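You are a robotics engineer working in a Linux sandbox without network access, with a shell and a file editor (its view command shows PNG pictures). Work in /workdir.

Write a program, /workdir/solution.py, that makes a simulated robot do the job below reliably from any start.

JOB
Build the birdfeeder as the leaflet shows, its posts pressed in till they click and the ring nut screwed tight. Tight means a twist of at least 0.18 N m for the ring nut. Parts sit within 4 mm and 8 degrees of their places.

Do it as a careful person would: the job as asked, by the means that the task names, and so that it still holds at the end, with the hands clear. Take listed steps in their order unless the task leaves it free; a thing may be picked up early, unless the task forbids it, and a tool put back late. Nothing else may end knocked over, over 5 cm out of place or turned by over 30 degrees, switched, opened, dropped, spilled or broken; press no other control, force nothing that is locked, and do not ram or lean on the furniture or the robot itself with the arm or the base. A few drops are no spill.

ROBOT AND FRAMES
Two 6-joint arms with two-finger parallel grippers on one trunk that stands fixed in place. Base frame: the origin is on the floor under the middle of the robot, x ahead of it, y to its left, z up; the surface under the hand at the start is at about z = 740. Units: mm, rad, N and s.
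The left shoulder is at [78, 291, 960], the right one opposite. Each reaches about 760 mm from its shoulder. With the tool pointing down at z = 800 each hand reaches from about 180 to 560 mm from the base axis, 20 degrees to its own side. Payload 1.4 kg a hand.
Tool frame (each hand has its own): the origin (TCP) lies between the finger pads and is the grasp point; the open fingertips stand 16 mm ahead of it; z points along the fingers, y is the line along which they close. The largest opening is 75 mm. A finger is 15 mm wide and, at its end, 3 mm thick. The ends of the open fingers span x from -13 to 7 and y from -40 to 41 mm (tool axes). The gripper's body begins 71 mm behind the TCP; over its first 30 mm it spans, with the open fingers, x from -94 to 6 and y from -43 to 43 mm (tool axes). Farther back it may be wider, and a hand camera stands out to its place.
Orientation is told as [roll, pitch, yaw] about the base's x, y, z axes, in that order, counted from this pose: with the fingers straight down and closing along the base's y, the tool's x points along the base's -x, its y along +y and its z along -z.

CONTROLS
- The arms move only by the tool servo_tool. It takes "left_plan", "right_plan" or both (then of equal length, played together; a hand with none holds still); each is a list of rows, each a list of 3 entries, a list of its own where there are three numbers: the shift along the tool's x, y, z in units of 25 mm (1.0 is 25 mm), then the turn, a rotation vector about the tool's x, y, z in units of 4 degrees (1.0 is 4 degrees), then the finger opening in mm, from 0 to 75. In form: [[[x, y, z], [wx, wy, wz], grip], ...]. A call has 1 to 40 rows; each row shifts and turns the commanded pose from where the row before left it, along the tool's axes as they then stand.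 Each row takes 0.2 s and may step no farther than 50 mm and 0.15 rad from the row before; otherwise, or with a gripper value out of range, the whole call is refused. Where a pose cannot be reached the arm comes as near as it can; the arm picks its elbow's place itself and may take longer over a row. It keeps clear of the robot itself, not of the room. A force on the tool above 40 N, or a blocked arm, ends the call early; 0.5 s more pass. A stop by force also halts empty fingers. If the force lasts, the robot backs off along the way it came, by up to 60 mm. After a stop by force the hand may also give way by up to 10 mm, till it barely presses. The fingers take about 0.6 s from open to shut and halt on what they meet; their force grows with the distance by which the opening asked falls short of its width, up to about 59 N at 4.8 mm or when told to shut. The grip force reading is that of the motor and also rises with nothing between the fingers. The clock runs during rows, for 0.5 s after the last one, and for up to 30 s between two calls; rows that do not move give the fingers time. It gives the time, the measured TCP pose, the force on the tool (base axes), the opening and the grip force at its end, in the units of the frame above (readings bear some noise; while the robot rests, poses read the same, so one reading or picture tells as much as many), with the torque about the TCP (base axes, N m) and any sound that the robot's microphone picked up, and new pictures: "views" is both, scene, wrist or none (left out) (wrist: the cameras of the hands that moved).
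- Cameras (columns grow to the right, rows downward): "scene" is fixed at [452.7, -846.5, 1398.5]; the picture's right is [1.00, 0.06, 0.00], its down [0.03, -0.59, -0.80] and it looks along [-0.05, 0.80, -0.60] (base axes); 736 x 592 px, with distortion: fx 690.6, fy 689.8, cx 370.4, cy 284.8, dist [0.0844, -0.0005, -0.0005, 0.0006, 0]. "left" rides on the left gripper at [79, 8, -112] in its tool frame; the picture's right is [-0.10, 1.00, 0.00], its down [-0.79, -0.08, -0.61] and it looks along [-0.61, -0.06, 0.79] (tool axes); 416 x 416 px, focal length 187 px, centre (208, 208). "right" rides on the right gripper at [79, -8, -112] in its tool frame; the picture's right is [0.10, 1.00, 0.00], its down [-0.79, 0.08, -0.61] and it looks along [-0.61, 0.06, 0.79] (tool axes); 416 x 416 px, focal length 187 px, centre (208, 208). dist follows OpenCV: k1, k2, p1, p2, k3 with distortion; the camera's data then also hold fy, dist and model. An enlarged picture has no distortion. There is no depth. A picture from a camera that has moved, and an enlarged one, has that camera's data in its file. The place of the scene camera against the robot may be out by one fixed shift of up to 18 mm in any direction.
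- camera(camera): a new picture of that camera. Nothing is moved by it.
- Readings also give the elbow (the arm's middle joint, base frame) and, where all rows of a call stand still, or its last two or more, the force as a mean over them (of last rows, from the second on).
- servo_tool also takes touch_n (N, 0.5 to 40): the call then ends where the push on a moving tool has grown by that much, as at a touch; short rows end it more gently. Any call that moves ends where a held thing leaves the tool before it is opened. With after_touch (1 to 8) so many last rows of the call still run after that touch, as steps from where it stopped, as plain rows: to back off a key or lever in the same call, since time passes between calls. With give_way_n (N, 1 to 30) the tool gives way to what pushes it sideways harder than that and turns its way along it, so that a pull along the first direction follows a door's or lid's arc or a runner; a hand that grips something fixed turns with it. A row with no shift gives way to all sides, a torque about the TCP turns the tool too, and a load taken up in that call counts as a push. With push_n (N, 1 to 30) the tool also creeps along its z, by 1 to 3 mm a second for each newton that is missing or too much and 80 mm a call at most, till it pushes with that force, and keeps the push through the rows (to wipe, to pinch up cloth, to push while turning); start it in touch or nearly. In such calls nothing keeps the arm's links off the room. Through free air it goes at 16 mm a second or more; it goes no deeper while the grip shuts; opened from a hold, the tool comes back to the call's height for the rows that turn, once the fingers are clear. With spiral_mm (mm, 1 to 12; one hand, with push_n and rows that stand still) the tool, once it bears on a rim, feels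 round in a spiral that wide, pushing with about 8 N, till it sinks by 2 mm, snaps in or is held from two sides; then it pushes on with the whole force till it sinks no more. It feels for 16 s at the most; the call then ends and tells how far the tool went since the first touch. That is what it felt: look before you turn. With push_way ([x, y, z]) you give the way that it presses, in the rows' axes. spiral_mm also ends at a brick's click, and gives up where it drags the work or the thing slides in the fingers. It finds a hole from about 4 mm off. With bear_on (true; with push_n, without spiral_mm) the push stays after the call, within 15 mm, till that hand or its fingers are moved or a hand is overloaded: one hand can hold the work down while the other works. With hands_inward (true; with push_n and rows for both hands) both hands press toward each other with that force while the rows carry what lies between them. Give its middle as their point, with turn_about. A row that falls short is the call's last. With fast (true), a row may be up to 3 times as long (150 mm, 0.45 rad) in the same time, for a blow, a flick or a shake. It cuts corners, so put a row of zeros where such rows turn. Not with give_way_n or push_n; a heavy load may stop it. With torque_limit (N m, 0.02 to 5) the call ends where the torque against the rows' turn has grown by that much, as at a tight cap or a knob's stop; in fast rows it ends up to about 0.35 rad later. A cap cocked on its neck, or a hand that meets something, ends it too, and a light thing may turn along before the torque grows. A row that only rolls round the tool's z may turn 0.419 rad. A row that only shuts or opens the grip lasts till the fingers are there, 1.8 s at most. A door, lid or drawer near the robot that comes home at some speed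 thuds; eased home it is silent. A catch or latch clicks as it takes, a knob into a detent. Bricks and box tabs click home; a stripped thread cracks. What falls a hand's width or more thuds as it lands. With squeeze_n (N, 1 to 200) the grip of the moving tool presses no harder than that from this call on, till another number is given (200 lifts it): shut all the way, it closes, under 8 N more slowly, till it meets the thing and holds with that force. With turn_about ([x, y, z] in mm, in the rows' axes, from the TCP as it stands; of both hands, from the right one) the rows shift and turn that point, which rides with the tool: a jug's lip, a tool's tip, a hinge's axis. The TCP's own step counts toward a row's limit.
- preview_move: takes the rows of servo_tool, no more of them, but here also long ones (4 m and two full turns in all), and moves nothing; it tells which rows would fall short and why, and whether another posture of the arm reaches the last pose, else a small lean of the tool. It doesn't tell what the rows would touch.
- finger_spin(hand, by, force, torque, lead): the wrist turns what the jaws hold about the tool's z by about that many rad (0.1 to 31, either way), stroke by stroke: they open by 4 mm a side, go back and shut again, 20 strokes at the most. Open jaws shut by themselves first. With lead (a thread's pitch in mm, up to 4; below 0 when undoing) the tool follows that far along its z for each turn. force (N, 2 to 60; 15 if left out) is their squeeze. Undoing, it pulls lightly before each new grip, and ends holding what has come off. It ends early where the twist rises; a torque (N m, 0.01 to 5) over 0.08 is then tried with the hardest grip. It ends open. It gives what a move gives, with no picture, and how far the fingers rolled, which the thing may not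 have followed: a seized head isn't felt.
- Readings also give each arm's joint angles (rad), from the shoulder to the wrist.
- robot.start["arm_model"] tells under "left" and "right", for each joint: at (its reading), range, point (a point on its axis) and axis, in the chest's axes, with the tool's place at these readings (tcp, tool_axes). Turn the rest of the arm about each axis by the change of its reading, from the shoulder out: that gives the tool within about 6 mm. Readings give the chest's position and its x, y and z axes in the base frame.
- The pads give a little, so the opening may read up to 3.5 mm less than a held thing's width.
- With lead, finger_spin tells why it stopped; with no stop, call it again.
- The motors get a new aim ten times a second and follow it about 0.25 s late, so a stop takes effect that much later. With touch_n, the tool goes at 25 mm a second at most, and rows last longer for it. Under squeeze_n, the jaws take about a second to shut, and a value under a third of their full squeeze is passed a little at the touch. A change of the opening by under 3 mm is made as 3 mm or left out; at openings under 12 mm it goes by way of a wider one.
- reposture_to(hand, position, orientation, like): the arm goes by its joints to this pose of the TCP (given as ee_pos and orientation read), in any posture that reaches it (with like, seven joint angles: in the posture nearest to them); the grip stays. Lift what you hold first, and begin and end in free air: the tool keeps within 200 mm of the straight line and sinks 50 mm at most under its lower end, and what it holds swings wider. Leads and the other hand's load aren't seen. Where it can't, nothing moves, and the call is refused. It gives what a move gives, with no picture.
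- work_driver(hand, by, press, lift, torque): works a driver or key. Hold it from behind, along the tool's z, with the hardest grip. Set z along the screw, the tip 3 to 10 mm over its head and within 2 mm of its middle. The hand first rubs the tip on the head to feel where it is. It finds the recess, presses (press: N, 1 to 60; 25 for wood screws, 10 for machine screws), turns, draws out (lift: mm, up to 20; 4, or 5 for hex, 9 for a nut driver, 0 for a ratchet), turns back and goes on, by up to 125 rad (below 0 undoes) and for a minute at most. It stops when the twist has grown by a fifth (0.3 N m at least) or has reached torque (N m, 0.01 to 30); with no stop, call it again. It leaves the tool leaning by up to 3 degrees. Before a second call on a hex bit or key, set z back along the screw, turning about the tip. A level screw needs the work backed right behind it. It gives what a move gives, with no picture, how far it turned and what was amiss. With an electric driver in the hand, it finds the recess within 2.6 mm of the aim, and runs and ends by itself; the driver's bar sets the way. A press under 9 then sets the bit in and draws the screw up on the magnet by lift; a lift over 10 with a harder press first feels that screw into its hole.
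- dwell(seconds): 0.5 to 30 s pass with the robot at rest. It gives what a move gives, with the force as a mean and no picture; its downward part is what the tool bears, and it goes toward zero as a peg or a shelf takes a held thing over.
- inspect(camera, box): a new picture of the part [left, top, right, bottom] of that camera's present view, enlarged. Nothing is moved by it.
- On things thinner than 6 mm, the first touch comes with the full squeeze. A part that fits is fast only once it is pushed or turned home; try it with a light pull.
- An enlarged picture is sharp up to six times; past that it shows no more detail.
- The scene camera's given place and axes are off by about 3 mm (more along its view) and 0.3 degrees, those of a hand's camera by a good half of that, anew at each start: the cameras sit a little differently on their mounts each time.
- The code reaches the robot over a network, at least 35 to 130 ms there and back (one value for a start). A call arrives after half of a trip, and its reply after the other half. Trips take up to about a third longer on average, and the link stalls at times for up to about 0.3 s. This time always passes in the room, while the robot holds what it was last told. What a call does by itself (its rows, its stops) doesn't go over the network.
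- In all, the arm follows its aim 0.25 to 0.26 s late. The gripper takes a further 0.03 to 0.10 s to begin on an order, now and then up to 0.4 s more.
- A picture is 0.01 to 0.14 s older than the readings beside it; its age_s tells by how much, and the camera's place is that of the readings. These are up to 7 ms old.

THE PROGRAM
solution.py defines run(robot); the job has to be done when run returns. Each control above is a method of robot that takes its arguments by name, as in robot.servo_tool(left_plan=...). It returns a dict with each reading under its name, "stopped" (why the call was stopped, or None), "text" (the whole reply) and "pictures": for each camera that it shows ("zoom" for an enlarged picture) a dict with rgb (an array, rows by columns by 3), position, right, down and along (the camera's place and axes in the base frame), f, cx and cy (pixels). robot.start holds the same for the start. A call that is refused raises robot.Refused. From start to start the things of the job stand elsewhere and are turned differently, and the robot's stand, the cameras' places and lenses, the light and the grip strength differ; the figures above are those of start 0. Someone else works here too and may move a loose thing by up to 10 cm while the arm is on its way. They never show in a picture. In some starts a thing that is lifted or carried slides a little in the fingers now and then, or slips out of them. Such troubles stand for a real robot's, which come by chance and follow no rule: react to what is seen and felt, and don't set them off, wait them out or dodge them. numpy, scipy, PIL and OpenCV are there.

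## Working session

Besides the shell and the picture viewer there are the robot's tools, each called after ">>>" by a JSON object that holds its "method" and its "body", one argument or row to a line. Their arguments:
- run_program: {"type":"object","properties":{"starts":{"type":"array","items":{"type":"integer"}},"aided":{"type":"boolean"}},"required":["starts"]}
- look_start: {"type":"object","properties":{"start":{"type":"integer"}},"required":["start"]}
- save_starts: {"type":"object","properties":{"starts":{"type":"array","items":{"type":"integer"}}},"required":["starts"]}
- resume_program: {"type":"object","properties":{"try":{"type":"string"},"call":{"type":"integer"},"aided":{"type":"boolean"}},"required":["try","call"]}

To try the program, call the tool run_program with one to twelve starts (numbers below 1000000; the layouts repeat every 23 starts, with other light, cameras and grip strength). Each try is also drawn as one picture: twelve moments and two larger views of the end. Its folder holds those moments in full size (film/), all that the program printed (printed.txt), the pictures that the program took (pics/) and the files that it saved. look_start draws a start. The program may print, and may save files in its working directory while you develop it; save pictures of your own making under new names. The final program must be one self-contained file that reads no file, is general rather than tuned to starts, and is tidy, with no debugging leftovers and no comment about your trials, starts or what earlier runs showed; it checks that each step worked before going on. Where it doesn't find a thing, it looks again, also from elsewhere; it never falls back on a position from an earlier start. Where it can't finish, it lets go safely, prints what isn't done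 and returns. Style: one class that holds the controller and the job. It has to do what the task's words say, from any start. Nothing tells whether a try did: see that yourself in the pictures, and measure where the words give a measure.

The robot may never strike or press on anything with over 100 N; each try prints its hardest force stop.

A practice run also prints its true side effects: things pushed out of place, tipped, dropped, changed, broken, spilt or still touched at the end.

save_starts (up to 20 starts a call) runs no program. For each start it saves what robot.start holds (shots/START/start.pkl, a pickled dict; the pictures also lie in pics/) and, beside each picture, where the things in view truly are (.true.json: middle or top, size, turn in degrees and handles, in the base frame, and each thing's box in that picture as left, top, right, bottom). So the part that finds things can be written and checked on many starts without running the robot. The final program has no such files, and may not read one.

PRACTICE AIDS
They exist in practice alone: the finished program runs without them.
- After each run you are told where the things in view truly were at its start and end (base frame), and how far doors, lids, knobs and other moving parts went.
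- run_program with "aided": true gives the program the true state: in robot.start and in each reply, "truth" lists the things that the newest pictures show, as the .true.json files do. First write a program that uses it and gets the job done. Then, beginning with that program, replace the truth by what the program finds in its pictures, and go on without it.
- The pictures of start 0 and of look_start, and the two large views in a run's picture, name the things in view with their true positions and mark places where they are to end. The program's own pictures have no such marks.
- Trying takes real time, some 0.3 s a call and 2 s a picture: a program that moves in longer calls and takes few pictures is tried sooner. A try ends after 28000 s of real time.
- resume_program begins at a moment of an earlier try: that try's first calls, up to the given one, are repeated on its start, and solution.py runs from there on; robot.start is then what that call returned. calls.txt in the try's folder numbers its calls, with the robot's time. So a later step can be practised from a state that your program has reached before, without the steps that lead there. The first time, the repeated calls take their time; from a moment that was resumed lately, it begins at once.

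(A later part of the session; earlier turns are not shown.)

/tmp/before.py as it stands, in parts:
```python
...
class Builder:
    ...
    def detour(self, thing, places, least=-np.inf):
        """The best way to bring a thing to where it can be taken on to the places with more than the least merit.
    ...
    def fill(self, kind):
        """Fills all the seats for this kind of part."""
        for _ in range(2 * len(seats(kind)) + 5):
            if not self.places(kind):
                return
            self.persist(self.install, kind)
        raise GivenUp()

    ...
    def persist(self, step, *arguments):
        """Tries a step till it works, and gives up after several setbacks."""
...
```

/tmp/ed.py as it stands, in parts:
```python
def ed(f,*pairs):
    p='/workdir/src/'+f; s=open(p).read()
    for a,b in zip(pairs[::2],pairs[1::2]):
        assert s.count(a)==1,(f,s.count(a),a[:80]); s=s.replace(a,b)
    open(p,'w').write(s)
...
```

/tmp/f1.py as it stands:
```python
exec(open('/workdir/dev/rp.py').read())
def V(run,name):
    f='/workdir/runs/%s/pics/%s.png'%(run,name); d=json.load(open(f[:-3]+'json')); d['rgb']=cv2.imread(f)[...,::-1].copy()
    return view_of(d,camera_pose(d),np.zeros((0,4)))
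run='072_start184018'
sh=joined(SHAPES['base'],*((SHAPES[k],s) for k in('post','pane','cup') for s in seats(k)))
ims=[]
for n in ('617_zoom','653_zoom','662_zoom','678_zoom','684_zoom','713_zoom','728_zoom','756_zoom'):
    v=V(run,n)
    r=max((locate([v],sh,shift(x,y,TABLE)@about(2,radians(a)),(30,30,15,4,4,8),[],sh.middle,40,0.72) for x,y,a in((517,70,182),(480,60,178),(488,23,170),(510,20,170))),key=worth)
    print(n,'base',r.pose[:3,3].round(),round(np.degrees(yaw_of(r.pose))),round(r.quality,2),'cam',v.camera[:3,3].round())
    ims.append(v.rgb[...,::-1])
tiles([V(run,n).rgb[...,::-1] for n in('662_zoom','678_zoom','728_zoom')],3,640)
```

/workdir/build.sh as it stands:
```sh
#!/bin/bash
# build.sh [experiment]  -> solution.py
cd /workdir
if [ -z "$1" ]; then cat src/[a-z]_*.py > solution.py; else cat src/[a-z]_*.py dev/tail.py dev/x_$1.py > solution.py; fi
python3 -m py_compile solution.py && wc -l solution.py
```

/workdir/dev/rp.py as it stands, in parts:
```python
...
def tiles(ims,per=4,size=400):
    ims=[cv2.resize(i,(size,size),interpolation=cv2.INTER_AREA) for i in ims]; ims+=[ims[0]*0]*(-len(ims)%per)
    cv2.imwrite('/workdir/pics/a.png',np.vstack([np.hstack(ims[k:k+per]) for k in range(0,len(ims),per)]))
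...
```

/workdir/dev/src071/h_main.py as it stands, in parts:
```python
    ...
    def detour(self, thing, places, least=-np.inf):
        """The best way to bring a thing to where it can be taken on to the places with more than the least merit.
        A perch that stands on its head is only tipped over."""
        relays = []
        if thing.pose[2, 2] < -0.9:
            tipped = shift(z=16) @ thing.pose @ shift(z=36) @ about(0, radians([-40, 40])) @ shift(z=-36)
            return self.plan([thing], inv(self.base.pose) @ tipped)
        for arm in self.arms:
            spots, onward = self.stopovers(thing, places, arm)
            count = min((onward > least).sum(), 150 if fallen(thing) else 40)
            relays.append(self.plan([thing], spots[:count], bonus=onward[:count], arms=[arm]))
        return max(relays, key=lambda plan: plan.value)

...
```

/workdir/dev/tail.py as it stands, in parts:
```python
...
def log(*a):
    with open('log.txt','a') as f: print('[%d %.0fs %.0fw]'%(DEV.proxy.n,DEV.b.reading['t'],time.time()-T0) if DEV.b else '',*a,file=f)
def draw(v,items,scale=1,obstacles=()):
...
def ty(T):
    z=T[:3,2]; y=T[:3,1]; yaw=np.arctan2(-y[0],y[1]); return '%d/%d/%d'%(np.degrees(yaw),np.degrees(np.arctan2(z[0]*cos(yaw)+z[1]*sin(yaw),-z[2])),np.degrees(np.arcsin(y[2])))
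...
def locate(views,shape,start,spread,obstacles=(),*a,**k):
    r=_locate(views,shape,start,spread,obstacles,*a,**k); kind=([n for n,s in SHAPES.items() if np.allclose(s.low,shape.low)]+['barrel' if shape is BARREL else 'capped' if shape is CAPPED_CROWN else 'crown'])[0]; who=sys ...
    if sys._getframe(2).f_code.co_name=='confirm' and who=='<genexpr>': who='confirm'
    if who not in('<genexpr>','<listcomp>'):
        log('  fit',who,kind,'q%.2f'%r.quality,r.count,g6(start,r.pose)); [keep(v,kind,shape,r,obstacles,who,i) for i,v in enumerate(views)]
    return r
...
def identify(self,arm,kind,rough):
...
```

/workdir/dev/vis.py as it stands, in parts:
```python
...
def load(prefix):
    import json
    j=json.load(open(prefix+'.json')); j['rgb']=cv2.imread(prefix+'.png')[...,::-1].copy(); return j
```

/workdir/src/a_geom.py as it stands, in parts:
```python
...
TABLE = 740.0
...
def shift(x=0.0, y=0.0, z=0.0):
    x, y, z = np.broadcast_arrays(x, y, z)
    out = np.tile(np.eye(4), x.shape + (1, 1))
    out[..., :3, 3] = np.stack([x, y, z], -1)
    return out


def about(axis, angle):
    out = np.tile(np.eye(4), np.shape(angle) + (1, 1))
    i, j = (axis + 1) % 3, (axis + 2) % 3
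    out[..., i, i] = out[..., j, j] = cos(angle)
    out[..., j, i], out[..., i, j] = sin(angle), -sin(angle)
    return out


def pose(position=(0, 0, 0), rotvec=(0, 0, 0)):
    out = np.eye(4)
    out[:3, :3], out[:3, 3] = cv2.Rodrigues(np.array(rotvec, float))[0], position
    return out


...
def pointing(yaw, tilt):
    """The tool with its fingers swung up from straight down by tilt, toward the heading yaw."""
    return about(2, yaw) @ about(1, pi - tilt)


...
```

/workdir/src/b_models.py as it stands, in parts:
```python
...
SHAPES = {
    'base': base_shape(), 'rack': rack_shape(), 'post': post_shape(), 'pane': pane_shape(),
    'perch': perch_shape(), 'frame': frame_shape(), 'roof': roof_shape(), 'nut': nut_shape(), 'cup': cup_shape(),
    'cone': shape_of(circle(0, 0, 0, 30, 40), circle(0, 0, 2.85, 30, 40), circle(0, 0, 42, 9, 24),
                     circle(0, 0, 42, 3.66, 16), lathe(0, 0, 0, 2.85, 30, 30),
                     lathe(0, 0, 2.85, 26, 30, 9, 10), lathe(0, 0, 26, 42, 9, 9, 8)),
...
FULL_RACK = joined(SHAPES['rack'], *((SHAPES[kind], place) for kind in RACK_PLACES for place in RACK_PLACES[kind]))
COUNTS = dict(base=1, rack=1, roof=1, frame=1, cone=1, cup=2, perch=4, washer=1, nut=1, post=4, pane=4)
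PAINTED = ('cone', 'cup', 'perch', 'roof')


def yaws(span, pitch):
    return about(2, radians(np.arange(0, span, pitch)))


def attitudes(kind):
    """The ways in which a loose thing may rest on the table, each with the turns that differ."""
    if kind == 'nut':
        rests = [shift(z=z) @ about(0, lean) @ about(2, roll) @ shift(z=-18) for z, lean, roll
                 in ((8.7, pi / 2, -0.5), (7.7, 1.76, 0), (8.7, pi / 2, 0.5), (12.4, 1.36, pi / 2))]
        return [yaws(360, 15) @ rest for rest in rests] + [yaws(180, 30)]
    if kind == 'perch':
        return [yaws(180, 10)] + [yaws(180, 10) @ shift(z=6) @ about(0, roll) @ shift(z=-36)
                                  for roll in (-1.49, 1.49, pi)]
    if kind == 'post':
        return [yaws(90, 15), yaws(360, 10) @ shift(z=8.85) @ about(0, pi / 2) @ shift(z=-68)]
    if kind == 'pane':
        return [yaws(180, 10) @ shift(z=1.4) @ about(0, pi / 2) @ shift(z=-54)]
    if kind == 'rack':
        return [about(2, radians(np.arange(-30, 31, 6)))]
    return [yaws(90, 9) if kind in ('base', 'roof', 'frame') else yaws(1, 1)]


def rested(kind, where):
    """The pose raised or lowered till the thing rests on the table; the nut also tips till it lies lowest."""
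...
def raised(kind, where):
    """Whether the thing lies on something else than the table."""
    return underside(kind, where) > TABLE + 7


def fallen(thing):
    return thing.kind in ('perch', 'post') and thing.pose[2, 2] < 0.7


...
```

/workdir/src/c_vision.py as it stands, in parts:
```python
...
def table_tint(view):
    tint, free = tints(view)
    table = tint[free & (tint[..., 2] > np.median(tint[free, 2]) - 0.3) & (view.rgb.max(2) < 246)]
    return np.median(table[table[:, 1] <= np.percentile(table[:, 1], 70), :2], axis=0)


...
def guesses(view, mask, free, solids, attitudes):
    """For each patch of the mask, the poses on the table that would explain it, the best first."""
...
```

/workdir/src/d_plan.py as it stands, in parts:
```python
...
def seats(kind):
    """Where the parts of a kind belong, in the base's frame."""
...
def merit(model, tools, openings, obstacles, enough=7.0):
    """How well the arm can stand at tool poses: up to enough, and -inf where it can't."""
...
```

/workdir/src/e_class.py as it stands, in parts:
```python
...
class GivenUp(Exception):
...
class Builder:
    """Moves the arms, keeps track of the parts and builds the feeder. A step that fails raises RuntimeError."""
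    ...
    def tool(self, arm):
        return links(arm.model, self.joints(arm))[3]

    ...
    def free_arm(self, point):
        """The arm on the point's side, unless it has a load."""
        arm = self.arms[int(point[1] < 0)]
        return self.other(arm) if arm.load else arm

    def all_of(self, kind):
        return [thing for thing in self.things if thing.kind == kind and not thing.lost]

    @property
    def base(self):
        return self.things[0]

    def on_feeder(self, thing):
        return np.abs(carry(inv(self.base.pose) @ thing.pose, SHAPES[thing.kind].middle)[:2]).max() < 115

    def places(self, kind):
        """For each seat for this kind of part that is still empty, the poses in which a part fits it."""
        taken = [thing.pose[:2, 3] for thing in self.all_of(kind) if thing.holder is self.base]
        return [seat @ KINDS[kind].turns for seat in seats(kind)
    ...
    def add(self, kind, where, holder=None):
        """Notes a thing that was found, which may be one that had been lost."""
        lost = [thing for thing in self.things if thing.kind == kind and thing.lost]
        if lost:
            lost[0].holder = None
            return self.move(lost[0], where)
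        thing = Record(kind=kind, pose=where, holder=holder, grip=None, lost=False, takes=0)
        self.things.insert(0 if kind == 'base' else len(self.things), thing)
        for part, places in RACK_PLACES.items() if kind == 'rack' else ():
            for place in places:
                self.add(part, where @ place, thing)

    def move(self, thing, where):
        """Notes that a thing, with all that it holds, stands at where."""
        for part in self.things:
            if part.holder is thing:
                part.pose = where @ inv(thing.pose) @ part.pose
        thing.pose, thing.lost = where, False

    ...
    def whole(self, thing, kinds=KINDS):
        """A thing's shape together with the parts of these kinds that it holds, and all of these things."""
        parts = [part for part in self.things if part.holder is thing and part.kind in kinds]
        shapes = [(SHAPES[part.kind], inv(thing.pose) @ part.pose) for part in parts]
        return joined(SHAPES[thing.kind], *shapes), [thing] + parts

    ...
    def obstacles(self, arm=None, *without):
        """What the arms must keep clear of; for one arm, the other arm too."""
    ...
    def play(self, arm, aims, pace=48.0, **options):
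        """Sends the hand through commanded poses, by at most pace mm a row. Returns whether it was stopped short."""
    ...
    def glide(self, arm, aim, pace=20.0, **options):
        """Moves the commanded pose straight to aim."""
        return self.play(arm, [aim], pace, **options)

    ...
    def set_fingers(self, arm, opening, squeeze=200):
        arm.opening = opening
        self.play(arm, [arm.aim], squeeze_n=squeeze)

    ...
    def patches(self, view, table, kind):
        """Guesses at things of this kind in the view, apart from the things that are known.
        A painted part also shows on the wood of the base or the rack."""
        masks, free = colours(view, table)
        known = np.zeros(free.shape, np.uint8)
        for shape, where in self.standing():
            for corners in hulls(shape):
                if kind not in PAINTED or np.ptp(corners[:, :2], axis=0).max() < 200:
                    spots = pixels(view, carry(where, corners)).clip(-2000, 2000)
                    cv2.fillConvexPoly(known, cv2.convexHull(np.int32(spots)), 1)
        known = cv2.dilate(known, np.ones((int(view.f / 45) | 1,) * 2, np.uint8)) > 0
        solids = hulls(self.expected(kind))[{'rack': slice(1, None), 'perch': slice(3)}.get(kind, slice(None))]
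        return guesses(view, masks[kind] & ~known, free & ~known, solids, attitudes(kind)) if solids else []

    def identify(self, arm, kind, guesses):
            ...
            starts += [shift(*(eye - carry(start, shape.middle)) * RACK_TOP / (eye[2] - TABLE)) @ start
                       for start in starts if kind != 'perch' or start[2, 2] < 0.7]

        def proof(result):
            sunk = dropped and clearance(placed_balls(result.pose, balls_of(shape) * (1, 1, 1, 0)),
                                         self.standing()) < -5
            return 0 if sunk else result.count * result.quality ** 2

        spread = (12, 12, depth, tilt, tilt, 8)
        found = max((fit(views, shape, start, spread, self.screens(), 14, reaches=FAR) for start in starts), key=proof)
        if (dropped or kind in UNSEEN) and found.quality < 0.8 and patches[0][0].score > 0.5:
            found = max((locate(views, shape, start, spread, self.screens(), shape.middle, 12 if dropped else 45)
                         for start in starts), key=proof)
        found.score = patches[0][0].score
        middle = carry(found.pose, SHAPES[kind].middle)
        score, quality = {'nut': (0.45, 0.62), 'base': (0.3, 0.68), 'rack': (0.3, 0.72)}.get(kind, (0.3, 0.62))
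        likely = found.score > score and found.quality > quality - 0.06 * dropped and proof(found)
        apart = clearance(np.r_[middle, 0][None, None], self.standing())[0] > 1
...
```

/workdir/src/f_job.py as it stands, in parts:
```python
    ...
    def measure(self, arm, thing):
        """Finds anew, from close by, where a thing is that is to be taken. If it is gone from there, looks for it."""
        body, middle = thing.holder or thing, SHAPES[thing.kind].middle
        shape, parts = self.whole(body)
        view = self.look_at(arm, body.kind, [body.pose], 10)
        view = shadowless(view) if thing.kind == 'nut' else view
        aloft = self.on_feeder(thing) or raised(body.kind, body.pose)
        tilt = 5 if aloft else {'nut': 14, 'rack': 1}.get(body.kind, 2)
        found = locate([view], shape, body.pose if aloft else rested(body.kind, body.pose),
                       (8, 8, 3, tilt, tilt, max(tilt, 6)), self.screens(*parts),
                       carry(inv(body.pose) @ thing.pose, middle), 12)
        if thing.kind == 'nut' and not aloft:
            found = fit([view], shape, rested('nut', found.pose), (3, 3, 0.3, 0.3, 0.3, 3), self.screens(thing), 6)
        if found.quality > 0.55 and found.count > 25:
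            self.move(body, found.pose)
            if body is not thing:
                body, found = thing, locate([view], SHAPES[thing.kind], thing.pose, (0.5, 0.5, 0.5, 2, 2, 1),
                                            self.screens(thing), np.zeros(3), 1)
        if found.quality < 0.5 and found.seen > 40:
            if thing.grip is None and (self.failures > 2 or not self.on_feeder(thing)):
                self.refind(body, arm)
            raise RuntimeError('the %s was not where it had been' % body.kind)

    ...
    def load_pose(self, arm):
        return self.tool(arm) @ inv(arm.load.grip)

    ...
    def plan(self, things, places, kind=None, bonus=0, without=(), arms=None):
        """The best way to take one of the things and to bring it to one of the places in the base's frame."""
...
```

```bash
cd /workdir && python3 - <<'E'
exec(open('/workdir/dev/ed.py').read())
ed('b_models.py','''PAINTED = ('cone', 'cup', 'perch', 'roof')
''','''PAINTED, SQUAT = ('cone', 'cup', 'perch', 'roof'), ('cone', 'cup')
''','''def attitudes(kind):
    """The ways in which a loose thing may rest on the table, each with the turns that differ."""
''','''def attitudes(kind, lost):
    """The ways in which a loose thing may rest on the table, each with the turns that differ.
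    A squat part that was lost may also lean on something, or lie on its side."""
    if kind in SQUAT and lost:
        rests = [shift(z=-TABLE) @ rested(kind, about(0, lean)) for lean in radians([25, 55, 85, 118])]
        return [yaws(1, 1)] + [third @ yaws(120, 20) @ rest for third in yaws(360, 120) for rest in rests]
''','''def fallen(thing):
''','''def tipped(thing):
    return thing.kind in SQUAT and thing.pose[2, 2] < 0.99


def fallen(thing):
''')
ed('e_class.py','''    @property
    def base(self):
''','''    def lost(self, kind):
        return [thing for thing in self.things if thing.kind == kind and thing.lost]

    @property
    def base(self):
''','''        lost = [thing for thing in self.things if thing.kind == kind and thing.lost]
        if lost:
            lost[0].holder = None
            return self.move(lost[0], where)
''','''        for thing in self.lost(kind):
            thing.holder = None
            return self.move(thing, where)
''','''        lost = [thing for thing in self.things if thing.kind == kind and thing.lost]
        return self.whole(lost[0])[0] if lost else FULL_RACK if kind == 'rack' else SHAPES[kind]
''','''        return self.whole(self.lost(kind)[0])[0] if self.lost(kind) else FULL_RACK if kind == 'rack' else SHAPES[kind]
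''','''        return guesses(view, masks[kind] & ~known, free & ~known, solids, attitudes(kind)) if solids else []
''','''        return solids and guesses(view, masks[kind] & ~known, free & ~known, solids, attitudes(kind, self.lost(kind)))
''','''        spread = (12, 12, depth, tilt, tilt, 8)
''','''        spread = (12, 12, 6, 15, 15, 15) if kind in SQUAT and self.lost(kind) else (12, 12, depth, tilt, tilt, 8)
''')
ed('f_job.py','''        aloft = self.on_feeder(thing) or raised(body.kind, body.pose)
''','''        aloft = self.on_feeder(thing) or raised(body.kind, body.pose) or tipped(thing)
''')
ed('h_main.py','''        if thing.pose[2, 2] < -0.9:
            tipped = shift(z=16) @ thing.pose @ shift(z=36) @ about(0, radians([-40, 40])) @ shift(z=-36)
            return self.plan([thing], inv(self.base.pose) @ tipped)
''','''        if thing.kind == 'perch' and thing.pose[2, 2] < -0.9:
            leaning = shift(z=16) @ thing.pose @ shift(z=36) @ about(0, radians([-40, 40])) @ shift(z=-36)
            return self.plan([thing], inv(self.base.pose) @ leaning)
''')
E
cat > /tmp/g2.py <<'E'
exec(open('/tmp/f1.py').read().split("run='072")[0])
import time
run='072_start23011'
exec('def draw'+open('/workdir/dev/tail.py').read().split('def draw')[1].split('def ty')[0])
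b=load('070_start110',131)
b.things=[t for t in b.things if t.kind in('base','cone')]; c=b.things[1]; c.lost=True; c.takes=1
v=V(run,'153_left'); arm=b.arms[0]; arm.table=table_tint(v)
print([l for l in open('/workdir/runs/%s/calls.txt'%run)][150:156])
ims=[]
for n in ('153_left','154_zoom','158_zoom','159_zoom','162_zoom','166_zoom','167_zoom','170_zoom','174_zoom','183_zoom','187_zoom','190_zoom'):
    ims.append(V(run,n).rgb[...,::-1])
tiles(ims,4,320)
E
python3 /tmp/g2.py
```

```text
['151 307.3 s servo_tool\n', '152 309.1 s servo_tool\n', '153 309.2 s inspect\n', '154 311.5 s servo_tool\n', '155 311.6 s camera\n', '156 311.9 s inspect\n']
```

View /workdir/pics/a.png

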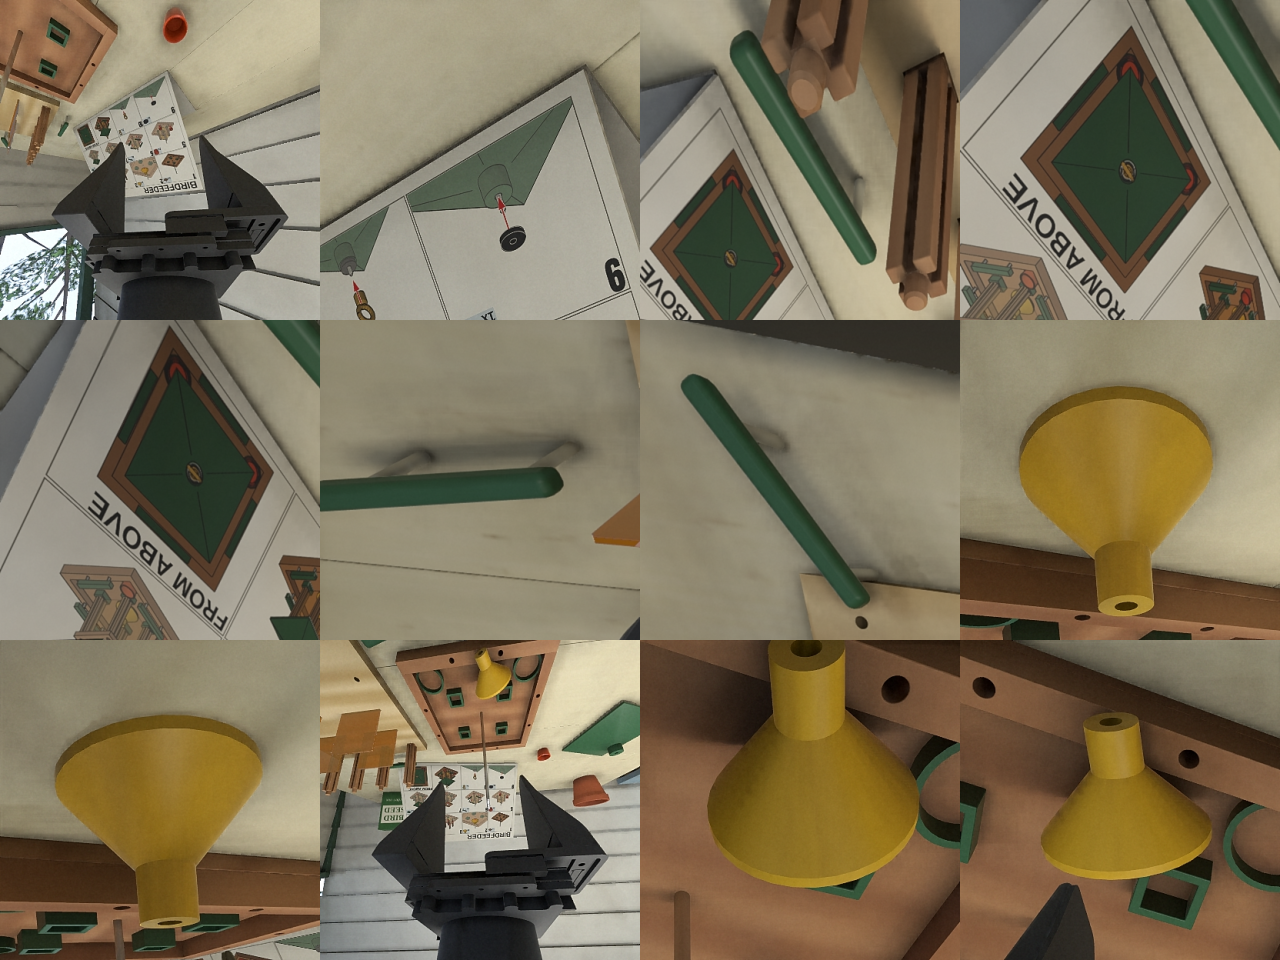

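```bash
cd /workdir && cat > /tmp/g2.py <<'E'
exec(open('/tmp/f1.py').read().split("run='072")[0])
import time
run='072_start23011'
exec('def draw'+open('/workdir/dev/tail.py').read().split('def draw')[1].split('def g6')[0])
b=load('070_start110',131)
b.things=[t for t in b.things if t.kind in('base','cone','rack')]; c=[t for t in b.things if t.kind=='cone'][0]; c.lost=True; c.takes=1
b.all_of('rack')[0].pose=shift(500,-400,TABLE)
arm=b.arms[0]; ims=[]
for w,z in (('186_left','187_zoom'),('189_left','190_zoom'),('199_left','200_zoom')):
    c.lost=True
    v=V(run,w); arm.table=table_tint(v); sh=SHAPES['base']
    r=max((locate([v],sh,shift(x,y,TABLE)@about(2,radians(a)),(30,30,15,4,4,8),[],sh.middle,60,0.72) for x,y in((450,0),(500,60),(450,100),(500,-50)) for a in (-90,)),key=worth)
    b.base.pose=r.pose; print(r.quality,r.pose[:3,3])
    t0=time.time(); ps=b.patches(v,arm.table,'cone'); print([round(p[0].score,2) for p in ps],time.time()-t0)
    if not ps: continue
    vz=V(run,z); b.look_at=lambda *a:vz
    f=b.identify(arm,'cone',ps[0]); print(f and (f.score,f.quality,f.count,f.pose[:3,3],f.pose[:3,2]),time.time()-t0)
    if f:
        ims.append(draw(vz,[(SHAPES['cone'],f.pose)])); c.pose=f.pose; c.lost=False
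        places=np.vstack(b.places('cone'))
        for p in (b.plan([c],places,'cone'),b.detour(c,places)): print(p.thing and (p.arm.name,p.value,ty(c.pose@p.pick),ty(b.base.pose@p.place@p.grip)))
tiles(ims,3,420)
E
python3 /tmp/g2.py
```

```text
0.8638132295719845 [407.13  -2.41 743.09]
[0.57] 0.4180412292480469
(0.5636099576950073, np.float64(0.9814814814814815), np.int64(106), array([328.68,  17.33, 779.69]), array([-0.89, -0.45, -0.06])) 20.2835590839386
('left', np.float64(4.307816551629074), '-153/-11/0', '-96/85/0')
('left', np.float64(25.42179926212753), '-153/12/0', '-93/12/0')
0.6978776529338327 [409.46   3.85 747.09]
[0.74, 0.06] 0.4887089729309082
(0.7490711212158203, np.float64(0.9833333333333333), np.int64(118), array([331.44,  22.69, 784.47]), array([-0.89, -0.45, -0.06])) 1.4396681785583496
('left', np.float64(5.474533056524068), '-153/-24/0', '-87/70/0')
('left', np.float64(25.524403641819653), '-153/11/0', '-93/11/0')
0.5547355473554736 [430.75  22.37 746.45]
[0.49] 0.19686079025268555
(0.5284112691879272, np.float64(0.9578947368421052), np.int64(91), array([353.27,  37.89, 781.19]), array([-0.89, -0.44, -0.1 ])) 1.0935659408569336
('left', np.float64(9.384986219210766), '-154/-34/0', '-59/61/0')
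('left', np.float64(23.525631376794536), '25/11/0', '-94/11/0')
```

View /workdir/pics/a.png

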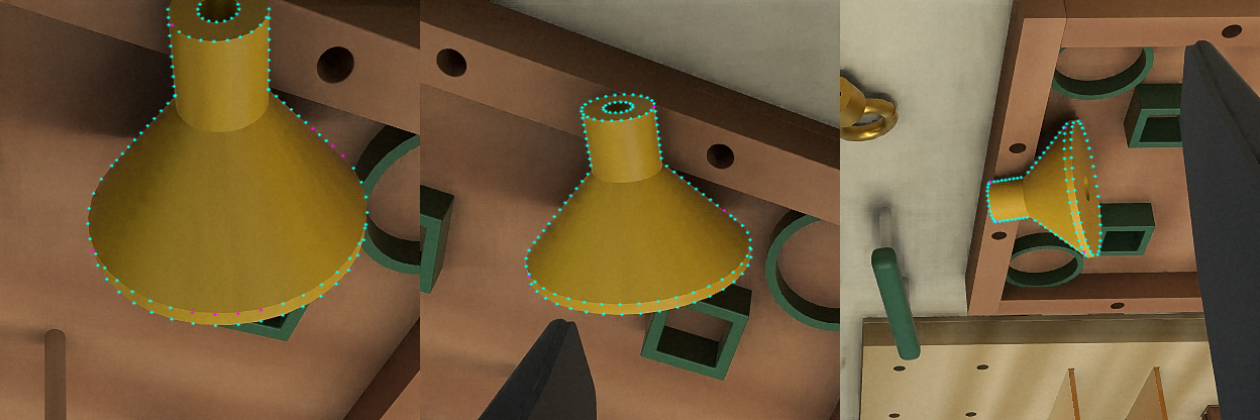

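```bash
cd /workdir && python3 - <<'E'
s=open('dev/x_job.py').read()
head='''RNG=np.random.default_rng()
DROPS={('cone',0),('cup',0),('cup',1)}
_travel=Builder.travel; _play=Builder.play
def travel(b,arm,tool):
    k=arm.load and arm.load.kind
    key=k and (k,len(seats(k))-len(b.places(k)))
    if key in DROPS:
        DROPS.discard(key); here=b.tool(arm)
        for _ in range(200):
            f=RNG.uniform(0,0.85 if k=='cone' else 1); p=here[:3,3]+f*(tool-here)[:3,3]; p[2]=TABLE+RNG.uniform(70,150)
            T=shift(*p)@pointing(np.arctan2(p[1]-300*arm.side,p[0]-60)+RNG.uniform(-1.3,1.3),radians(RNG.uniform(60,100)))
            if merit(arm.model,T[None],75,b.obstacles(arm),15)[0]>8 and (T@inv(arm.load.grip))[2,2]<0.35: break
        _travel(b,arm,T)
        log('DROP',k,round(f,2),b.load_pose(arm)[:3,3],b.load_pose(arm)[:3,2],'base',b.base.pose[:2,3])
        b.set_fingers(arm,75); b.play(arm,[arm.aim]*3); b.glide(arm,shift(z=25)@arm.aim); b.set_fingers(arm,0); b.play(arm,[arm.aim]*2)
        raise RuntimeError('dropped')
    return _travel(b,arm,tool)
Builder.travel=travel
_r2=Builder.recover
def recover(b):
    e=str(sys.exc_info()[1]); _r2(b)
    if 'cannot be found' in e or 'cannot be brought' in e and b.failures>2: raise GivenUp()
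Builder.recover=recover
def build(b):
    b.persist(b.survey)
    for k in ('cone','cup'):
        try: b.fill(k); print('DONE',k)
        except GivenUp: print('GAVE UP',k); b.persist(b.withdraw)
    b.persist(b.withdraw); print(b.flaws)
Builder.build=build
'''
open('dev/x_squat.py','w').write(head+s)
E
./build.sh squat
```

```text
2561 solution.py
```

>>> {"method": "run_program", "body": {
  "starts": [1,3,5,7,9,11,13,15,17,19],
  "aided": true
}}

```text
start 1: the program ran to its end; ended at 202 s after 122 calls; force stops 0; side effects: none; picture: runs/074_start1/film.png
truly, at the start (base frame, mm): birdfeeder base middle [513.0, 71.0, 851.0], turned -102.0 degrees; seed cone middle [531.0, 294.0, 761.0], turned -78.0 degrees; amber pane middle [523.0, -183.0, 798.0], turned -90.0 degrees; bird perch middle [415.0, -94.0, 761.0], turned -174.0 degrees; amber pane middle [523.0, -307.0, 798.0], turned -90.0 degrees; bird perch middle [513.0, -497.0, 761.0], turned 49.0 degrees; amber pane middle [471.0, -183.0, 798.0], turned -90.0 degrees; bird perch middle [651.0, -195.0, 761.0], turned 116.0 degrees; amber pane middle [471.0, -307.0, 798.0], turned -90.0 degrees; bird perch middle [315.0, -86.0, 761.0], turned -103.0 degrees; jelly cup middle [318.0, 60.0, 753.0], turned 82.0 degrees; jelly cup middle [390.0, 266.0, 753.0], turned 48.0 degrees; top frame middle [362.0, 489.0, 746.0], turned -22.0 degrees; birdfeeder roof middle [603.0, 452.0, 773.0], turned 88.0 degrees; roof washer middle [329.0, 297.0, 742.0], turned 50.0 degrees; corner post middle [580.0, -140.0, 812.0], turned -90.0 degrees
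truly, at the end (base frame, mm): birdfeeder base middle [477.0, 71.0, 851.0], turned -102.0 degrees; seed cone middle [531.0, 294.0, 761.0], turned -78.0 degrees; amber pane middle [523.0, -183.0, 798.0], turned -90.0 degrees; bird perch middle [415.0, -94.0, 761.0], turned -174.0 degrees; amber pane middle [523.0, -307.0, 798.0], turned -90.0 degrees; bird perch middle [513.0, -497.0, 761.0], turned 49.0 degrees; amber pane middle [471.0, -183.0, 798.0], turned -90.0 degrees; bird perch middle [651.0, -195.0, 761.0], turned 116.0 degrees; amber pane middle [471.0, -307.0, 798.0], turned -90.0 degrees; bird perch middle [315.0, -86.0, 761.0], turned -103.0 degrees; jelly cup middle [318.0, 60.0, 753.0], turned 82.0 degrees; jelly cup middle [390.0, 266.0, 753.0], turned 48.0 degrees; top frame middle [362.0, 489.0, 746.0], turned -22.0 degrees; birdfeeder roof middle [603.0, 452.0, 773.0], turned 88.0 degrees; roof washer middle [329.0, 297.0, 742.0], turned 50.0 degrees; corner post middle [580.0, -140.0, 812.0], turned -90.0 degrees
EXC

start 3: the program ran to its end; ended at 317 s after 158 calls; force stops 0; side effects: none; picture: runs/074_start3/film.png
truly, at the start (base frame, mm): birdfeeder base middle [440.0, 4.0, 851.0], turned 178.0 degrees; seed cone middle [614.0, 95.0, 761.0], turned -104.0 degrees; amber pane middle [473.0, -233.0, 798.0], turned -90.0 degrees; bird perch middle [627.0, -221.0, 761.0], turned 79.0 degrees; amber pane middle [473.0, -357.0, 798.0], turned -90.0 degrees; bird perch middle [617.0, -455.0, 761.0], turned 180.0 degrees; amber pane middle [421.0, -233.0, 798.0], turned -90.0 degrees; bird perch middle [442.0, -510.0, 761.0], turned 17.0 degrees; amber pane middle [421.0, -357.0, 798.0], turned -90.0 degrees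; bird perch middle [275.0, -488.0, 761.0], turned 140.0 degrees; jelly cup middle [609.0, -74.0, 753.0], turned 143.0 degrees; jelly cup middle [298.0, 194.0, 753.0], turned 105.0 degrees; top frame middle [311.0, 375.0, 746.0], turned 95.0 degrees; birdfeeder roof middle [607.0, 387.0, 773.0], turned 65.0 degrees; roof washer middle [372.0, 216.0, 742.0], turned 47.0 degrees; corner post middle [530.0, -190.0, 812.0], turned -90.0 degrees
truly, at the end (base frame, mm): birdfeeder base middle [440.0, 4.0, 851.0], turned 178.0 degrees; seed cone middle [614.0, 95.0, 761.0], turned -104.0 degrees; amber pane middle [473.0, -233.0, 798.0], turned -90.0 degrees; bird perch middle [627.0, -221.0, 761.0], turned 79.0 degrees; amber pane middle [473.0, -357.0, 798.0], turned -90.0 degrees; bird perch middle [617.0, -455.0, 761.0], turned 180.0 degrees; amber pane middle [421.0, -233.0, 798.0], turned -90.0 degrees; bird perch middle [442.0, -510.0, 761.0], turned 17.0 degrees; amber pane middle [421.0, -357.0, 798.0], turned -90.0 degrees; bird perch middle [275.0, -488.0, 761.0], turned 140.0 degrees; jelly cup middle [609.0, -74.0, 753.0], turned 143.0 degrees; jelly cup middle [298.0, 194.0, 753.0], turned 105.0 degrees; top frame middle [311.0, 375.0, 746.0], turned 95.0 degrees; birdfeeder roof middle [607.0, 387.0, 773.0], turned 65.0 degrees; roof washer middle [372.0, 216.0, 742.0], turned 47.0 degrees; corner post middle [530.0, -190.0, 812.0], turned -90.0 degrees
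EXC

start 5: the program ran to its end; ended at 239 s after 121 calls; force stops 0; side effects: none; picture: runs/074_start5/film.png
truly, at the start (base frame, mm): birdfeeder base middle [430.0, 62.0, 851.0], turned 95.0 degrees; seed cone middle [621.0, 207.0, 761.0], turned -121.0 degrees; amber pane middle [480.0, -178.0, 798.0], turned -91.0 degrees; bird perch middle [607.0, 53.0, 761.0], turned 102.0 degrees; amber pane middle [478.0, -302.0, 798.0], turned -91.0 degrees; bird perch middle [629.0, -185.0, 761.0], turned -95.0 degrees; amber pane middle [428.0, -178.0, 798.0], turned -91.0 degrees; bird perch middle [331.0, -108.0, 761.0], turned 28.0 degrees; amber pane middle [426.0, -302.0, 798.0], turned -91.0 degrees; bird perch middle [398.0, -402.0, 761.0], turned -5.0 degrees; jelly cup middle [643.0, -36.0, 753.0], turned -176.0 degrees; jelly cup middle [463.0, 251.0, 753.0], turned 58.0 degrees; top frame middle [395.0, 468.0, 746.0], turned -90.0 degrees; birdfeeder roof middle [685.0, 387.0, 773.0], turned 56.0 degrees; roof washer middle [269.0, 102.0, 742.0], turned 79.0 degrees; corner post middle [538.0, -136.0, 812.0], turned -91.0 degrees
truly, at the end (base frame, mm): birdfeeder base middle [430.0, 62.0, 851.0], turned 95.0 degrees; seed cone middle [621.0, 207.0, 761.0], turned -121.0 degrees; amber pane middle [480.0, -178.0, 798.0], turned -91.0 degrees; bird perch middle [607.0, 53.0, 761.0], turned 102.0 degrees; amber pane middle [478.0, -302.0, 798.0], turned -91.0 degrees; bird perch middle [629.0, -185.0, 761.0], turned -95.0 degrees; amber pane middle [428.0, -178.0, 798.0], turned -91.0 degrees; bird perch middle [331.0, -108.0, 761.0], turned 28.0 degrees; amber pane middle [426.0, -302.0, 798.0], turned -91.0 degrees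; bird perch middle [398.0, -402.0, 761.0], turned -5.0 degrees; jelly cup middle [643.0, -36.0, 753.0], turned -176.0 degrees; jelly cup middle [463.0, 251.0, 753.0], turned 58.0 degrees; top frame middle [395.0, 468.0, 746.0], turned -90.0 degrees; birdfeeder roof middle [685.0, 387.0, 773.0], turned 56.0 degrees; roof washer middle [269.0, 102.0, 742.0], turned 79.0 degrees; corner post middle [538.0, -136.0, 812.0], turned -91.0 degrees
EXC

start 7: the program ran to its end; ended at 290 s after 145 calls; force stops 0; side effects: none; picture: runs/074_start7/film.png
truly, at the start (base frame, mm): birdfeeder base middle [350.0, 23.0, 851.0], turned -91.0 degrees; seed cone middle [559.0, 175.0, 761.0], turned -175.0 degrees; amber pane middle [453.0, -221.0, 798.0], turned -88.0 degrees; bird perch middle [619.0, -354.0, 761.0], turned -72.0 degrees; amber pane middle [458.0, -345.0, 798.0], turned -88.0 degrees; bird perch middle [352.0, -356.0, 765.0], turned -88.0 degrees; amber pane middle [401.0, -222.0, 798.0], turned -88.0 degrees; bird perch middle [280.0, -174.0, 761.0], turned 56.0 degrees; amber pane middle [406.0, -346.0, 798.0], turned -88.0 degrees; bird perch middle [242.0, -327.0, 761.0], turned -81.0 degrees; jelly cup middle [569.0, -94.0, 753.0], turned 18.0 degrees; jelly cup middle [354.0, 199.0, 753.0], turned -95.0 degrees; top frame middle [308.0, 368.0, 746.0], turned 133.0 degrees; birdfeeder roof middle [618.0, 351.0, 773.0], turned 99.0 degrees; roof washer middle [494.0, 221.0, 742.0], turned 118.0 degrees; corner post middle [509.0, -176.0, 812.0], turned -88.0 degrees
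truly, at the end (base frame, mm): birdfeeder base middle [350.0, 23.0, 851.0], turned -91.0 degrees; seed cone middle [559.0, 175.0, 761.0], turned -175.0 degrees; amber pane middle [453.0, -221.0, 798.0], turned -88.0 degrees; bird perch middle [619.0, -354.0, 761.0], turned -72.0 degrees; amber pane middle [458.0, -345.0, 798.0], turned -88.0 degrees; bird perch middle [352.0, -356.0, 765.0], turned -88.0 degrees; amber pane middle [401.0, -222.0, 798.0], turned -88.0 degrees; bird perch middle [280.0, -174.0, 761.0], turned 56.0 degrees; amber pane middle [406.0, -346.0, 798.0], turned -88.0 degrees; bird perch middle [242.0, -327.0, 761.0], turned -81.0 degrees; jelly cup middle [569.0, -94.0, 753.0], turned 18.0 degrees; jelly cup middle [354.0, 199.0, 753.0], turned -95.0 degrees; top frame middle [308.0, 368.0, 746.0], turned 133.0 degrees; birdfeeder roof middle [618.0, 351.0, 773.0], turned 99.0 degrees; roof washer middle [494.0, 221.0, 742.0], turned 118.0 degrees; corner post middle [509.0, -176.0, 812.0], turned -88.0 degrees
EXC

start 9: the program ran to its end; ended at 284 s after 151 calls; force stops 0; side effects: none; picture: runs/074_start9/film.png
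truly, at the start (base frame, mm): birdfeeder base middle [418.0, -60.0, 851.0], turned 175.0 degrees; seed cone middle [404.0, 134.0, 761.0], turned 75.0 degrees; amber pane middle [473.0, -283.0, 798.0], turned -90.0 degrees; bird perch middle [431.0, -509.0, 761.0], turned 41.0 degrees; amber pane middle [473.0, -407.0, 798.0], turned -90.0 degrees; bird perch middle [737.0, -428.0, 761.0], turned 159.0 degrees; amber pane middle [421.0, -283.0, 798.0], turned -90.0 degrees; bird perch middle [247.0, -154.0, 761.0], turned -87.0 degrees; amber pane middle [421.0, -407.0, 798.0], turned -90.0 degrees; bird perch middle [249.0, -311.0, 761.0], turned 57.0 degrees; jelly cup middle [286.0, 180.0, 753.0], turned -159.0 degrees; jelly cup middle [577.0, 127.0, 753.0], turned -162.0 degrees; top frame middle [334.0, 298.0, 746.0], turned -12.0 degrees; birdfeeder roof middle [548.0, 335.0, 773.0], turned -142.0 degrees; roof washer middle [226.0, 76.0, 742.0], turned 91.0 degrees; corner post middle [530.0, -240.0, 812.0], turned -90.0 degrees
truly, at the end (base frame, mm): birdfeeder base middle [418.0, -60.0, 851.0], turned 175.0 degrees; seed cone middle [404.0, 134.0, 761.0], turned 75.0 degrees; amber pane middle [473.0, -283.0, 798.0], turned -90.0 degrees; bird perch middle [431.0, -509.0, 761.0], turned 41.0 degrees; amber pane middle [473.0, -407.0, 798.0], turned -90.0 degrees; bird perch middle [737.0, -428.0, 761.0], turned 159.0 degrees; amber pane middle [421.0, -283.0, 798.0], turned -90.0 degrees; bird perch middle [247.0, -154.0, 761.0], turned -87.0 degrees; amber pane middle [421.0, -407.0, 798.0], turned -90.0 degrees; bird perch middle [249.0, -311.0, 761.0], turned 57.0 degrees; jelly cup middle [286.0, 180.0, 753.0], turned -159.0 degrees; jelly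 cup middle [577.0, 127.0, 753.0], turned -162.0 degrees; top frame middle [334.0, 298.0, 746.0], turned -12.0 degrees; birdfeeder roof middle [548.0, 335.0, 773.0], turned -142.0 degrees; roof washer middle [226.0, 76.0, 742.0], turned 91.0 degrees; corner post middle [530.0, -240.0, 812.0], turned -90.0 degrees
EXC

start 11: the program ran to its end; ended at 290 s after 139 calls; force stops 0; side effects: none; picture: runs/074_start11/film.png
truly, at the start (base frame, mm): birdfeeder base middle [415.0, 9.0, 851.0], turned -89.0 degrees; seed cone middle [369.0, 177.0, 761.0], turned -167.0 degrees; amber pane middle [428.0, -225.0, 798.0], turned -89.0 degrees; bird perch middle [263.0, -76.0, 761.0], turned 101.0 degrees; amber pane middle [430.0, -349.0, 798.0], turned -89.0 degrees; bird perch middle [544.0, -250.0, 761.0], turned 92.0 degrees; amber pane middle [376.0, -226.0, 798.0], turned -89.0 degrees; bird perch middle [415.0, -504.0, 761.0], turned -79.0 degrees; amber pane middle [378.0, -350.0, 798.0], turned -89.0 degrees; bird perch middle [221.0, -413.0, 761.0], turned 36.0 degrees; jelly cup middle [281.0, 177.0, 753.0], turned 175.0 degrees; jelly cup middle [590.0, 200.0, 753.0], turned 13.0 degrees; top frame middle [298.0, 367.0, 746.0], turned -61.0 degrees; birdfeeder roof middle [533.0, 365.0, 773.0], turned -109.0 degrees; roof washer middle [221.0, 159.0, 742.0], turned -169.0 degrees; corner post middle [484.0, -181.0, 812.0], turned -89.0 degrees
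truly, at the end (base frame, mm): birdfeeder base middle [415.0, 9.0, 851.0], turned -89.0 degrees; seed cone middle [369.0, 177.0, 761.0], turned -167.0 degrees; amber pane middle [428.0, -225.0, 798.0], turned -89.0 degrees; bird perch middle [263.0, -76.0, 761.0], turned 101.0 degrees; amber pane middle [430.0, -349.0, 798.0], turned -89.0 degrees; bird perch middle [544.0, -250.0, 761.0], turned 92.0 degrees; amber pane middle [376.0, -226.0, 798.0], turned -89.0 degrees; bird perch middle [415.0, -504.0, 761.0], turned -79.0 degrees; amber pane middle [378.0, -350.0, 798.0], turned -89.0 degrees; bird perch middle [221.0, -413.0, 761.0], turned 36.0 degrees; jelly cup middle [281.0, 177.0, 753.0], turned 175.0 degrees; jelly cup middle [590.0, 200.0, 753.0], turned 13.0 degrees; top frame middle [298.0, 367.0, 746.0], turned -61.0 degrees; birdfeeder roof middle [533.0, 365.0, 773.0], turned -109.0 degrees; roof washer middle [221.0, 159.0, 742.0], turned -169.0 degrees; corner post middle [484.0, -181.0, 812.0], turned -89.0 degrees
EXC

start 13: the program ran to its end; ended at 258 s after 130 calls; force stops 0; side effects: none; picture: runs/074_start13/film.png
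truly, at the start (base frame, mm): birdfeeder base middle [417.0, 86.0, 851.0], turned -84.0 degrees; seed cone middle [273.0, 298.0, 761.0], turned -72.0 degrees; amber pane middle [423.0, -183.0, 798.0], turned -90.0 degrees; bird perch middle [365.0, -76.0, 761.0], turned 10.0 degrees; amber pane middle [423.0, -307.0, 798.0], turned -90.0 degrees; bird perch middle [239.0, -257.0, 764.0], turned 142.0 degrees; amber pane middle [371.0, -183.0, 798.0], turned -90.0 degrees; bird perch middle [224.0, -126.0, 761.0], turned -60.0 degrees; amber pane middle [371.0, -307.0, 798.0], turned -90.0 degrees; bird perch middle [466.0, -447.0, 761.0], turned 150.0 degrees; jelly cup middle [432.0, 280.0, 753.0], turned -6.0 degrees; jelly cup middle [209.0, 58.0, 753.0], turned 47.0 degrees; top frame middle [296.0, 458.0, 746.0], turned 173.0 degrees; birdfeeder roof middle [565.0, 435.0, 773.0], turned 148.0 degrees; roof washer middle [205.0, 180.0, 742.0], turned 38.0 degrees; corner post middle [480.0, -140.0, 812.0], turned -90.0 degrees
truly, at the end (base frame, mm): birdfeeder base middle [417.0, 86.0, 851.0], turned -84.0 degrees; amber pane middle [423.0, -183.0, 798.0], turned -90.0 degrees; bird perch middle [365.0, -76.0, 761.0], turned 10.0 degrees; amber pane middle [423.0, -307.0, 798.0], turned -90.0 degrees; bird perch middle [239.0, -257.0, 764.0], turned 142.0 degrees; amber pane middle [371.0, -183.0, 798.0], turned -90.0 degrees; bird perch middle [224.0, -126.0, 761.0], turned -60.0 degrees; amber pane middle [371.0, -307.0, 798.0], turned -90.0 degrees; bird perch middle [466.0, -447.0, 761.0], turned 150.0 degrees; jelly cup middle [432.0, 280.0, 753.0], turned -6.0 degrees; jelly cup middle [209.0, 58.0, 753.0], turned 47.0 degrees; top frame middle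 [296.0, 458.0, 746.0], turned 173.0 degrees; birdfeeder roof middle [565.0, 435.0, 773.0], turned 148.0 degrees; corner post middle [480.0, -140.0, 812.0], turned -90.0 degrees; corner post middle [480.0, -210.0, 812.0], turned -90.0 degrees; corner post middle [480.0, -280.0, 812.0], turned -90.0 degrees
EXC

start 15: the program ran to its end; ended at 190 s after 107 calls; force stops 0; side effects: none; picture: runs/074_start15/film.png
truly, at the start (base frame, mm): birdfeeder base middle [485.0, 150.0, 851.0], turned -90.0 degrees; seed cone middle [662.0, 228.0, 761.0], turned -149.0 degrees; amber pane middle [523.0, -83.0, 798.0], turned -90.0 degrees; bird perch middle [672.0, -244.0, 761.0], turned -140.0 degrees; amber pane middle [523.0, -207.0, 798.0], turned -90.0 degrees; bird perch middle [542.0, -371.0, 761.0], turned -104.0 degrees; amber pane middle [471.0, -83.0, 798.0], turned -90.0 degrees; bird perch middle [314.0, 180.0, 761.0], turned 125.0 degrees; amber pane middle [471.0, -207.0, 798.0], turned -90.0 degrees; bird perch middle [309.0, -44.0, 761.0], turned -59.0 degrees; jelly cup middle [529.0, 326.0, 753.0], turned 84.0 degrees; jelly cup middle [310.0, 324.0, 753.0], turned -17.0 degrees; top frame middle [361.0, 537.0, 746.0], turned -73.0 degrees; birdfeeder roof middle [583.0, 558.0, 773.0], turned 123.0 degrees; roof washer middle [315.0, 270.0, 742.0], turned 3.0 degrees; corner post middle [580.0, -40.0, 812.0], turned -90.0 degrees
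truly, at the end (base frame, mm): birdfeeder base middle [485.0, 150.0, 851.0], turned -90.0 degrees; seed cone middle [662.0, 228.0, 761.0], turned -149.0 degrees; amber pane middle [523.0, -83.0, 798.0], turned -90.0 degrees; bird perch middle [672.0, -244.0, 761.0], turned -140.0 degrees; amber pane middle [523.0, -207.0, 798.0], turned -90.0 degrees; bird perch middle [542.0, -371.0, 761.0], turned -104.0 degrees; amber pane middle [471.0, -83.0, 798.0], turned -90.0 degrees; bird perch middle [314.0, 180.0, 761.0], turned 125.0 degrees; amber pane middle [471.0, -207.0, 798.0], turned -90.0 degrees; bird perch middle [309.0, -44.0, 761.0], turned -59.0 degrees; jelly cup middle [529.0, 326.0, 753.0], turned 84.0 degrees; jelly cup middle [310.0, 324.0, 753.0], turned -17.0 degrees; top frame middle [361.0, 537.0, 746.0], turned -73.0 degrees; birdfeeder roof middle [583.0, 558.0, 773.0], turned 123.0 degrees; roof washer middle [315.0, 270.0, 742.0], turned 3.0 degrees; corner post middle [580.0, -40.0, 812.0], turned -90.0 degrees
EXC

start 17: the program ran to its end; ended at 343 s after 188 calls; force stops 0; side effects: none; picture: runs/074_start17/film.png
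truly, at the start (base frame, mm): birdfeeder base middle [481.0, 0.0, 851.0], turned -90.0 degrees; seed cone middle [508.0, 186.0, 761.0], turned -112.0 degrees; amber pane middle [490.0, -238.0, 798.0], turned -94.0 degrees; bird perch middle [385.0, -222.0, 765.0], turned -94.0 degrees; amber pane middle [481.0, -362.0, 798.0], turned -94.0 degrees; bird perch middle [610.0, -252.0, 761.0], turned -93.0 degrees; amber pane middle [439.0, -234.0, 798.0], turned -94.0 degrees; bird perch middle [305.0, 75.0, 761.0], turned 126.0 degrees; amber pane middle [429.0, -358.0, 798.0], turned -94.0 degrees; bird perch middle [729.0, -374.0, 761.0], turned -108.0 degrees; jelly cup middle [649.0, 86.0, 753.0], turned 87.0 degrees; jelly cup middle [355.0, 163.0, 753.0], turned -149.0 degrees; top frame middle [367.0, 428.0, 746.0], turned 106.0 degrees; birdfeeder roof middle [578.0, 358.0, 773.0], turned 64.0 degrees; roof washer middle [289.0, 166.0, 742.0], turned 125.0 degrees; corner post middle [551.0, -200.0, 812.0], turned -94.0 degrees
truly, at the end (base frame, mm): birdfeeder base middle [481.0, 0.0, 851.0], turned -90.0 degrees; seed cone middle [508.0, 186.0, 761.0], turned -112.0 degrees; amber pane middle [490.0, -238.0, 798.0], turned -94.0 degrees; bird perch middle [385.0, -222.0, 765.0], turned -94.0 degrees; amber pane middle [481.0, -362.0, 798.0], turned -94.0 degrees; bird perch middle [610.0, -252.0, 761.0], turned -93.0 degrees; amber pane middle [439.0, -234.0, 798.0], turned -94.0 degrees; bird perch middle [305.0, 75.0, 761.0], turned 126.0 degrees; amber pane middle [429.0, -358.0, 798.0], turned -94.0 degrees; bird perch middle [729.0, -374.0, 761.0], turned -108.0 degrees; jelly cup middle [649.0, 86.0, 753.0], turned 87.0 degrees; jelly cup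 middle [355.0, 163.0, 753.0], turned -149.0 degrees; top frame middle [367.0, 428.0, 746.0], turned 106.0 degrees; birdfeeder roof middle [578.0, 358.0, 773.0], turned 64.0 degrees; roof washer middle [289.0, 166.0, 742.0], turned 125.0 degrees; corner post middle [551.0, -200.0, 812.0], turned -94.0 degrees
EXC

start 19: the program ran to its end; ended at 322 s after 157 calls; force stops 0; side effects: none; picture: runs/074_start19/film.png
truly, at the start (base frame, mm): birdfeeder base middle [435.0, 0.0, 851.0], turned -90.0 degrees; seed cone middle [511.0, 164.0, 761.0], turned 0.0 degrees; amber pane middle [473.0, -233.0, 798.0], turned -90.0 degrees; bird perch middle [255.0, -106.0, 761.0], turned -140.0 degrees; amber pane middle [473.0, -357.0, 798.0], turned -90.0 degrees; bird perch middle [661.0, -364.0, 761.0], turned -12.0 degrees; amber pane middle [421.0, -233.0, 798.0], turned -90.0 degrees; bird perch middle [613.0, -282.0, 761.0], turned 135.0 degrees; amber pane middle [421.0, -357.0, 798.0], turned -90.0 degrees; bird perch middle [572.0, -511.0, 761.0], turned -165.0 degrees; jelly cup middle [363.0, 167.0, 753.0], turned -31.0 degrees; jelly cup middle [279.0, 1.0, 753.0], turned -97.0 degrees; top frame middle [320.0, 369.0, 746.0], turned -15.0 degrees; birdfeeder roof middle [528.0, 339.0, 773.0], turned -118.0 degrees; roof washer middle [246.0, 56.0, 742.0], turned 175.0 degrees; corner post middle [530.0, -190.0, 812.0], turned -90.0 degrees
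truly, at the end (base frame, mm): birdfeeder base middle [435.0, 0.0, 851.0], turned -90.0 degrees; seed cone middle [511.0, 164.0, 761.0], turned 0.0 degrees; amber pane middle [473.0, -233.0, 798.0], turned -90.0 degrees; amber pane middle [473.0, -357.0, 798.0], turned -90.0 degrees; bird perch middle [661.0, -364.0, 761.0], turned -12.0 degrees; amber pane middle [421.0, -233.0, 798.0], turned -90.0 degrees; bird perch middle [613.0, -282.0, 761.0], turned 135.0 degrees; amber pane middle [421.0, -357.0, 798.0], turned -90.0 degrees; bird perch middle [572.0, -511.0, 761.0], turned -165.0 degrees; birdfeeder roof middle [528.0, 339.0, 773.0], turned -118.0 degrees; corner post middle [530.0, -190.0, 812.0], turned -90.0 degrees; corner post middle [530.0, -260.0, 812.0], turned -90.0 degrees; corner post middle [530.0, -330.0, 812.0], turned -90.0 degrees; corner post middle [530.0, -400.0, 812.0], turned -90.0 degrees; parts holder middle [425.0, -295.0, 749.0], turned -90.0 degrees
EXC
```

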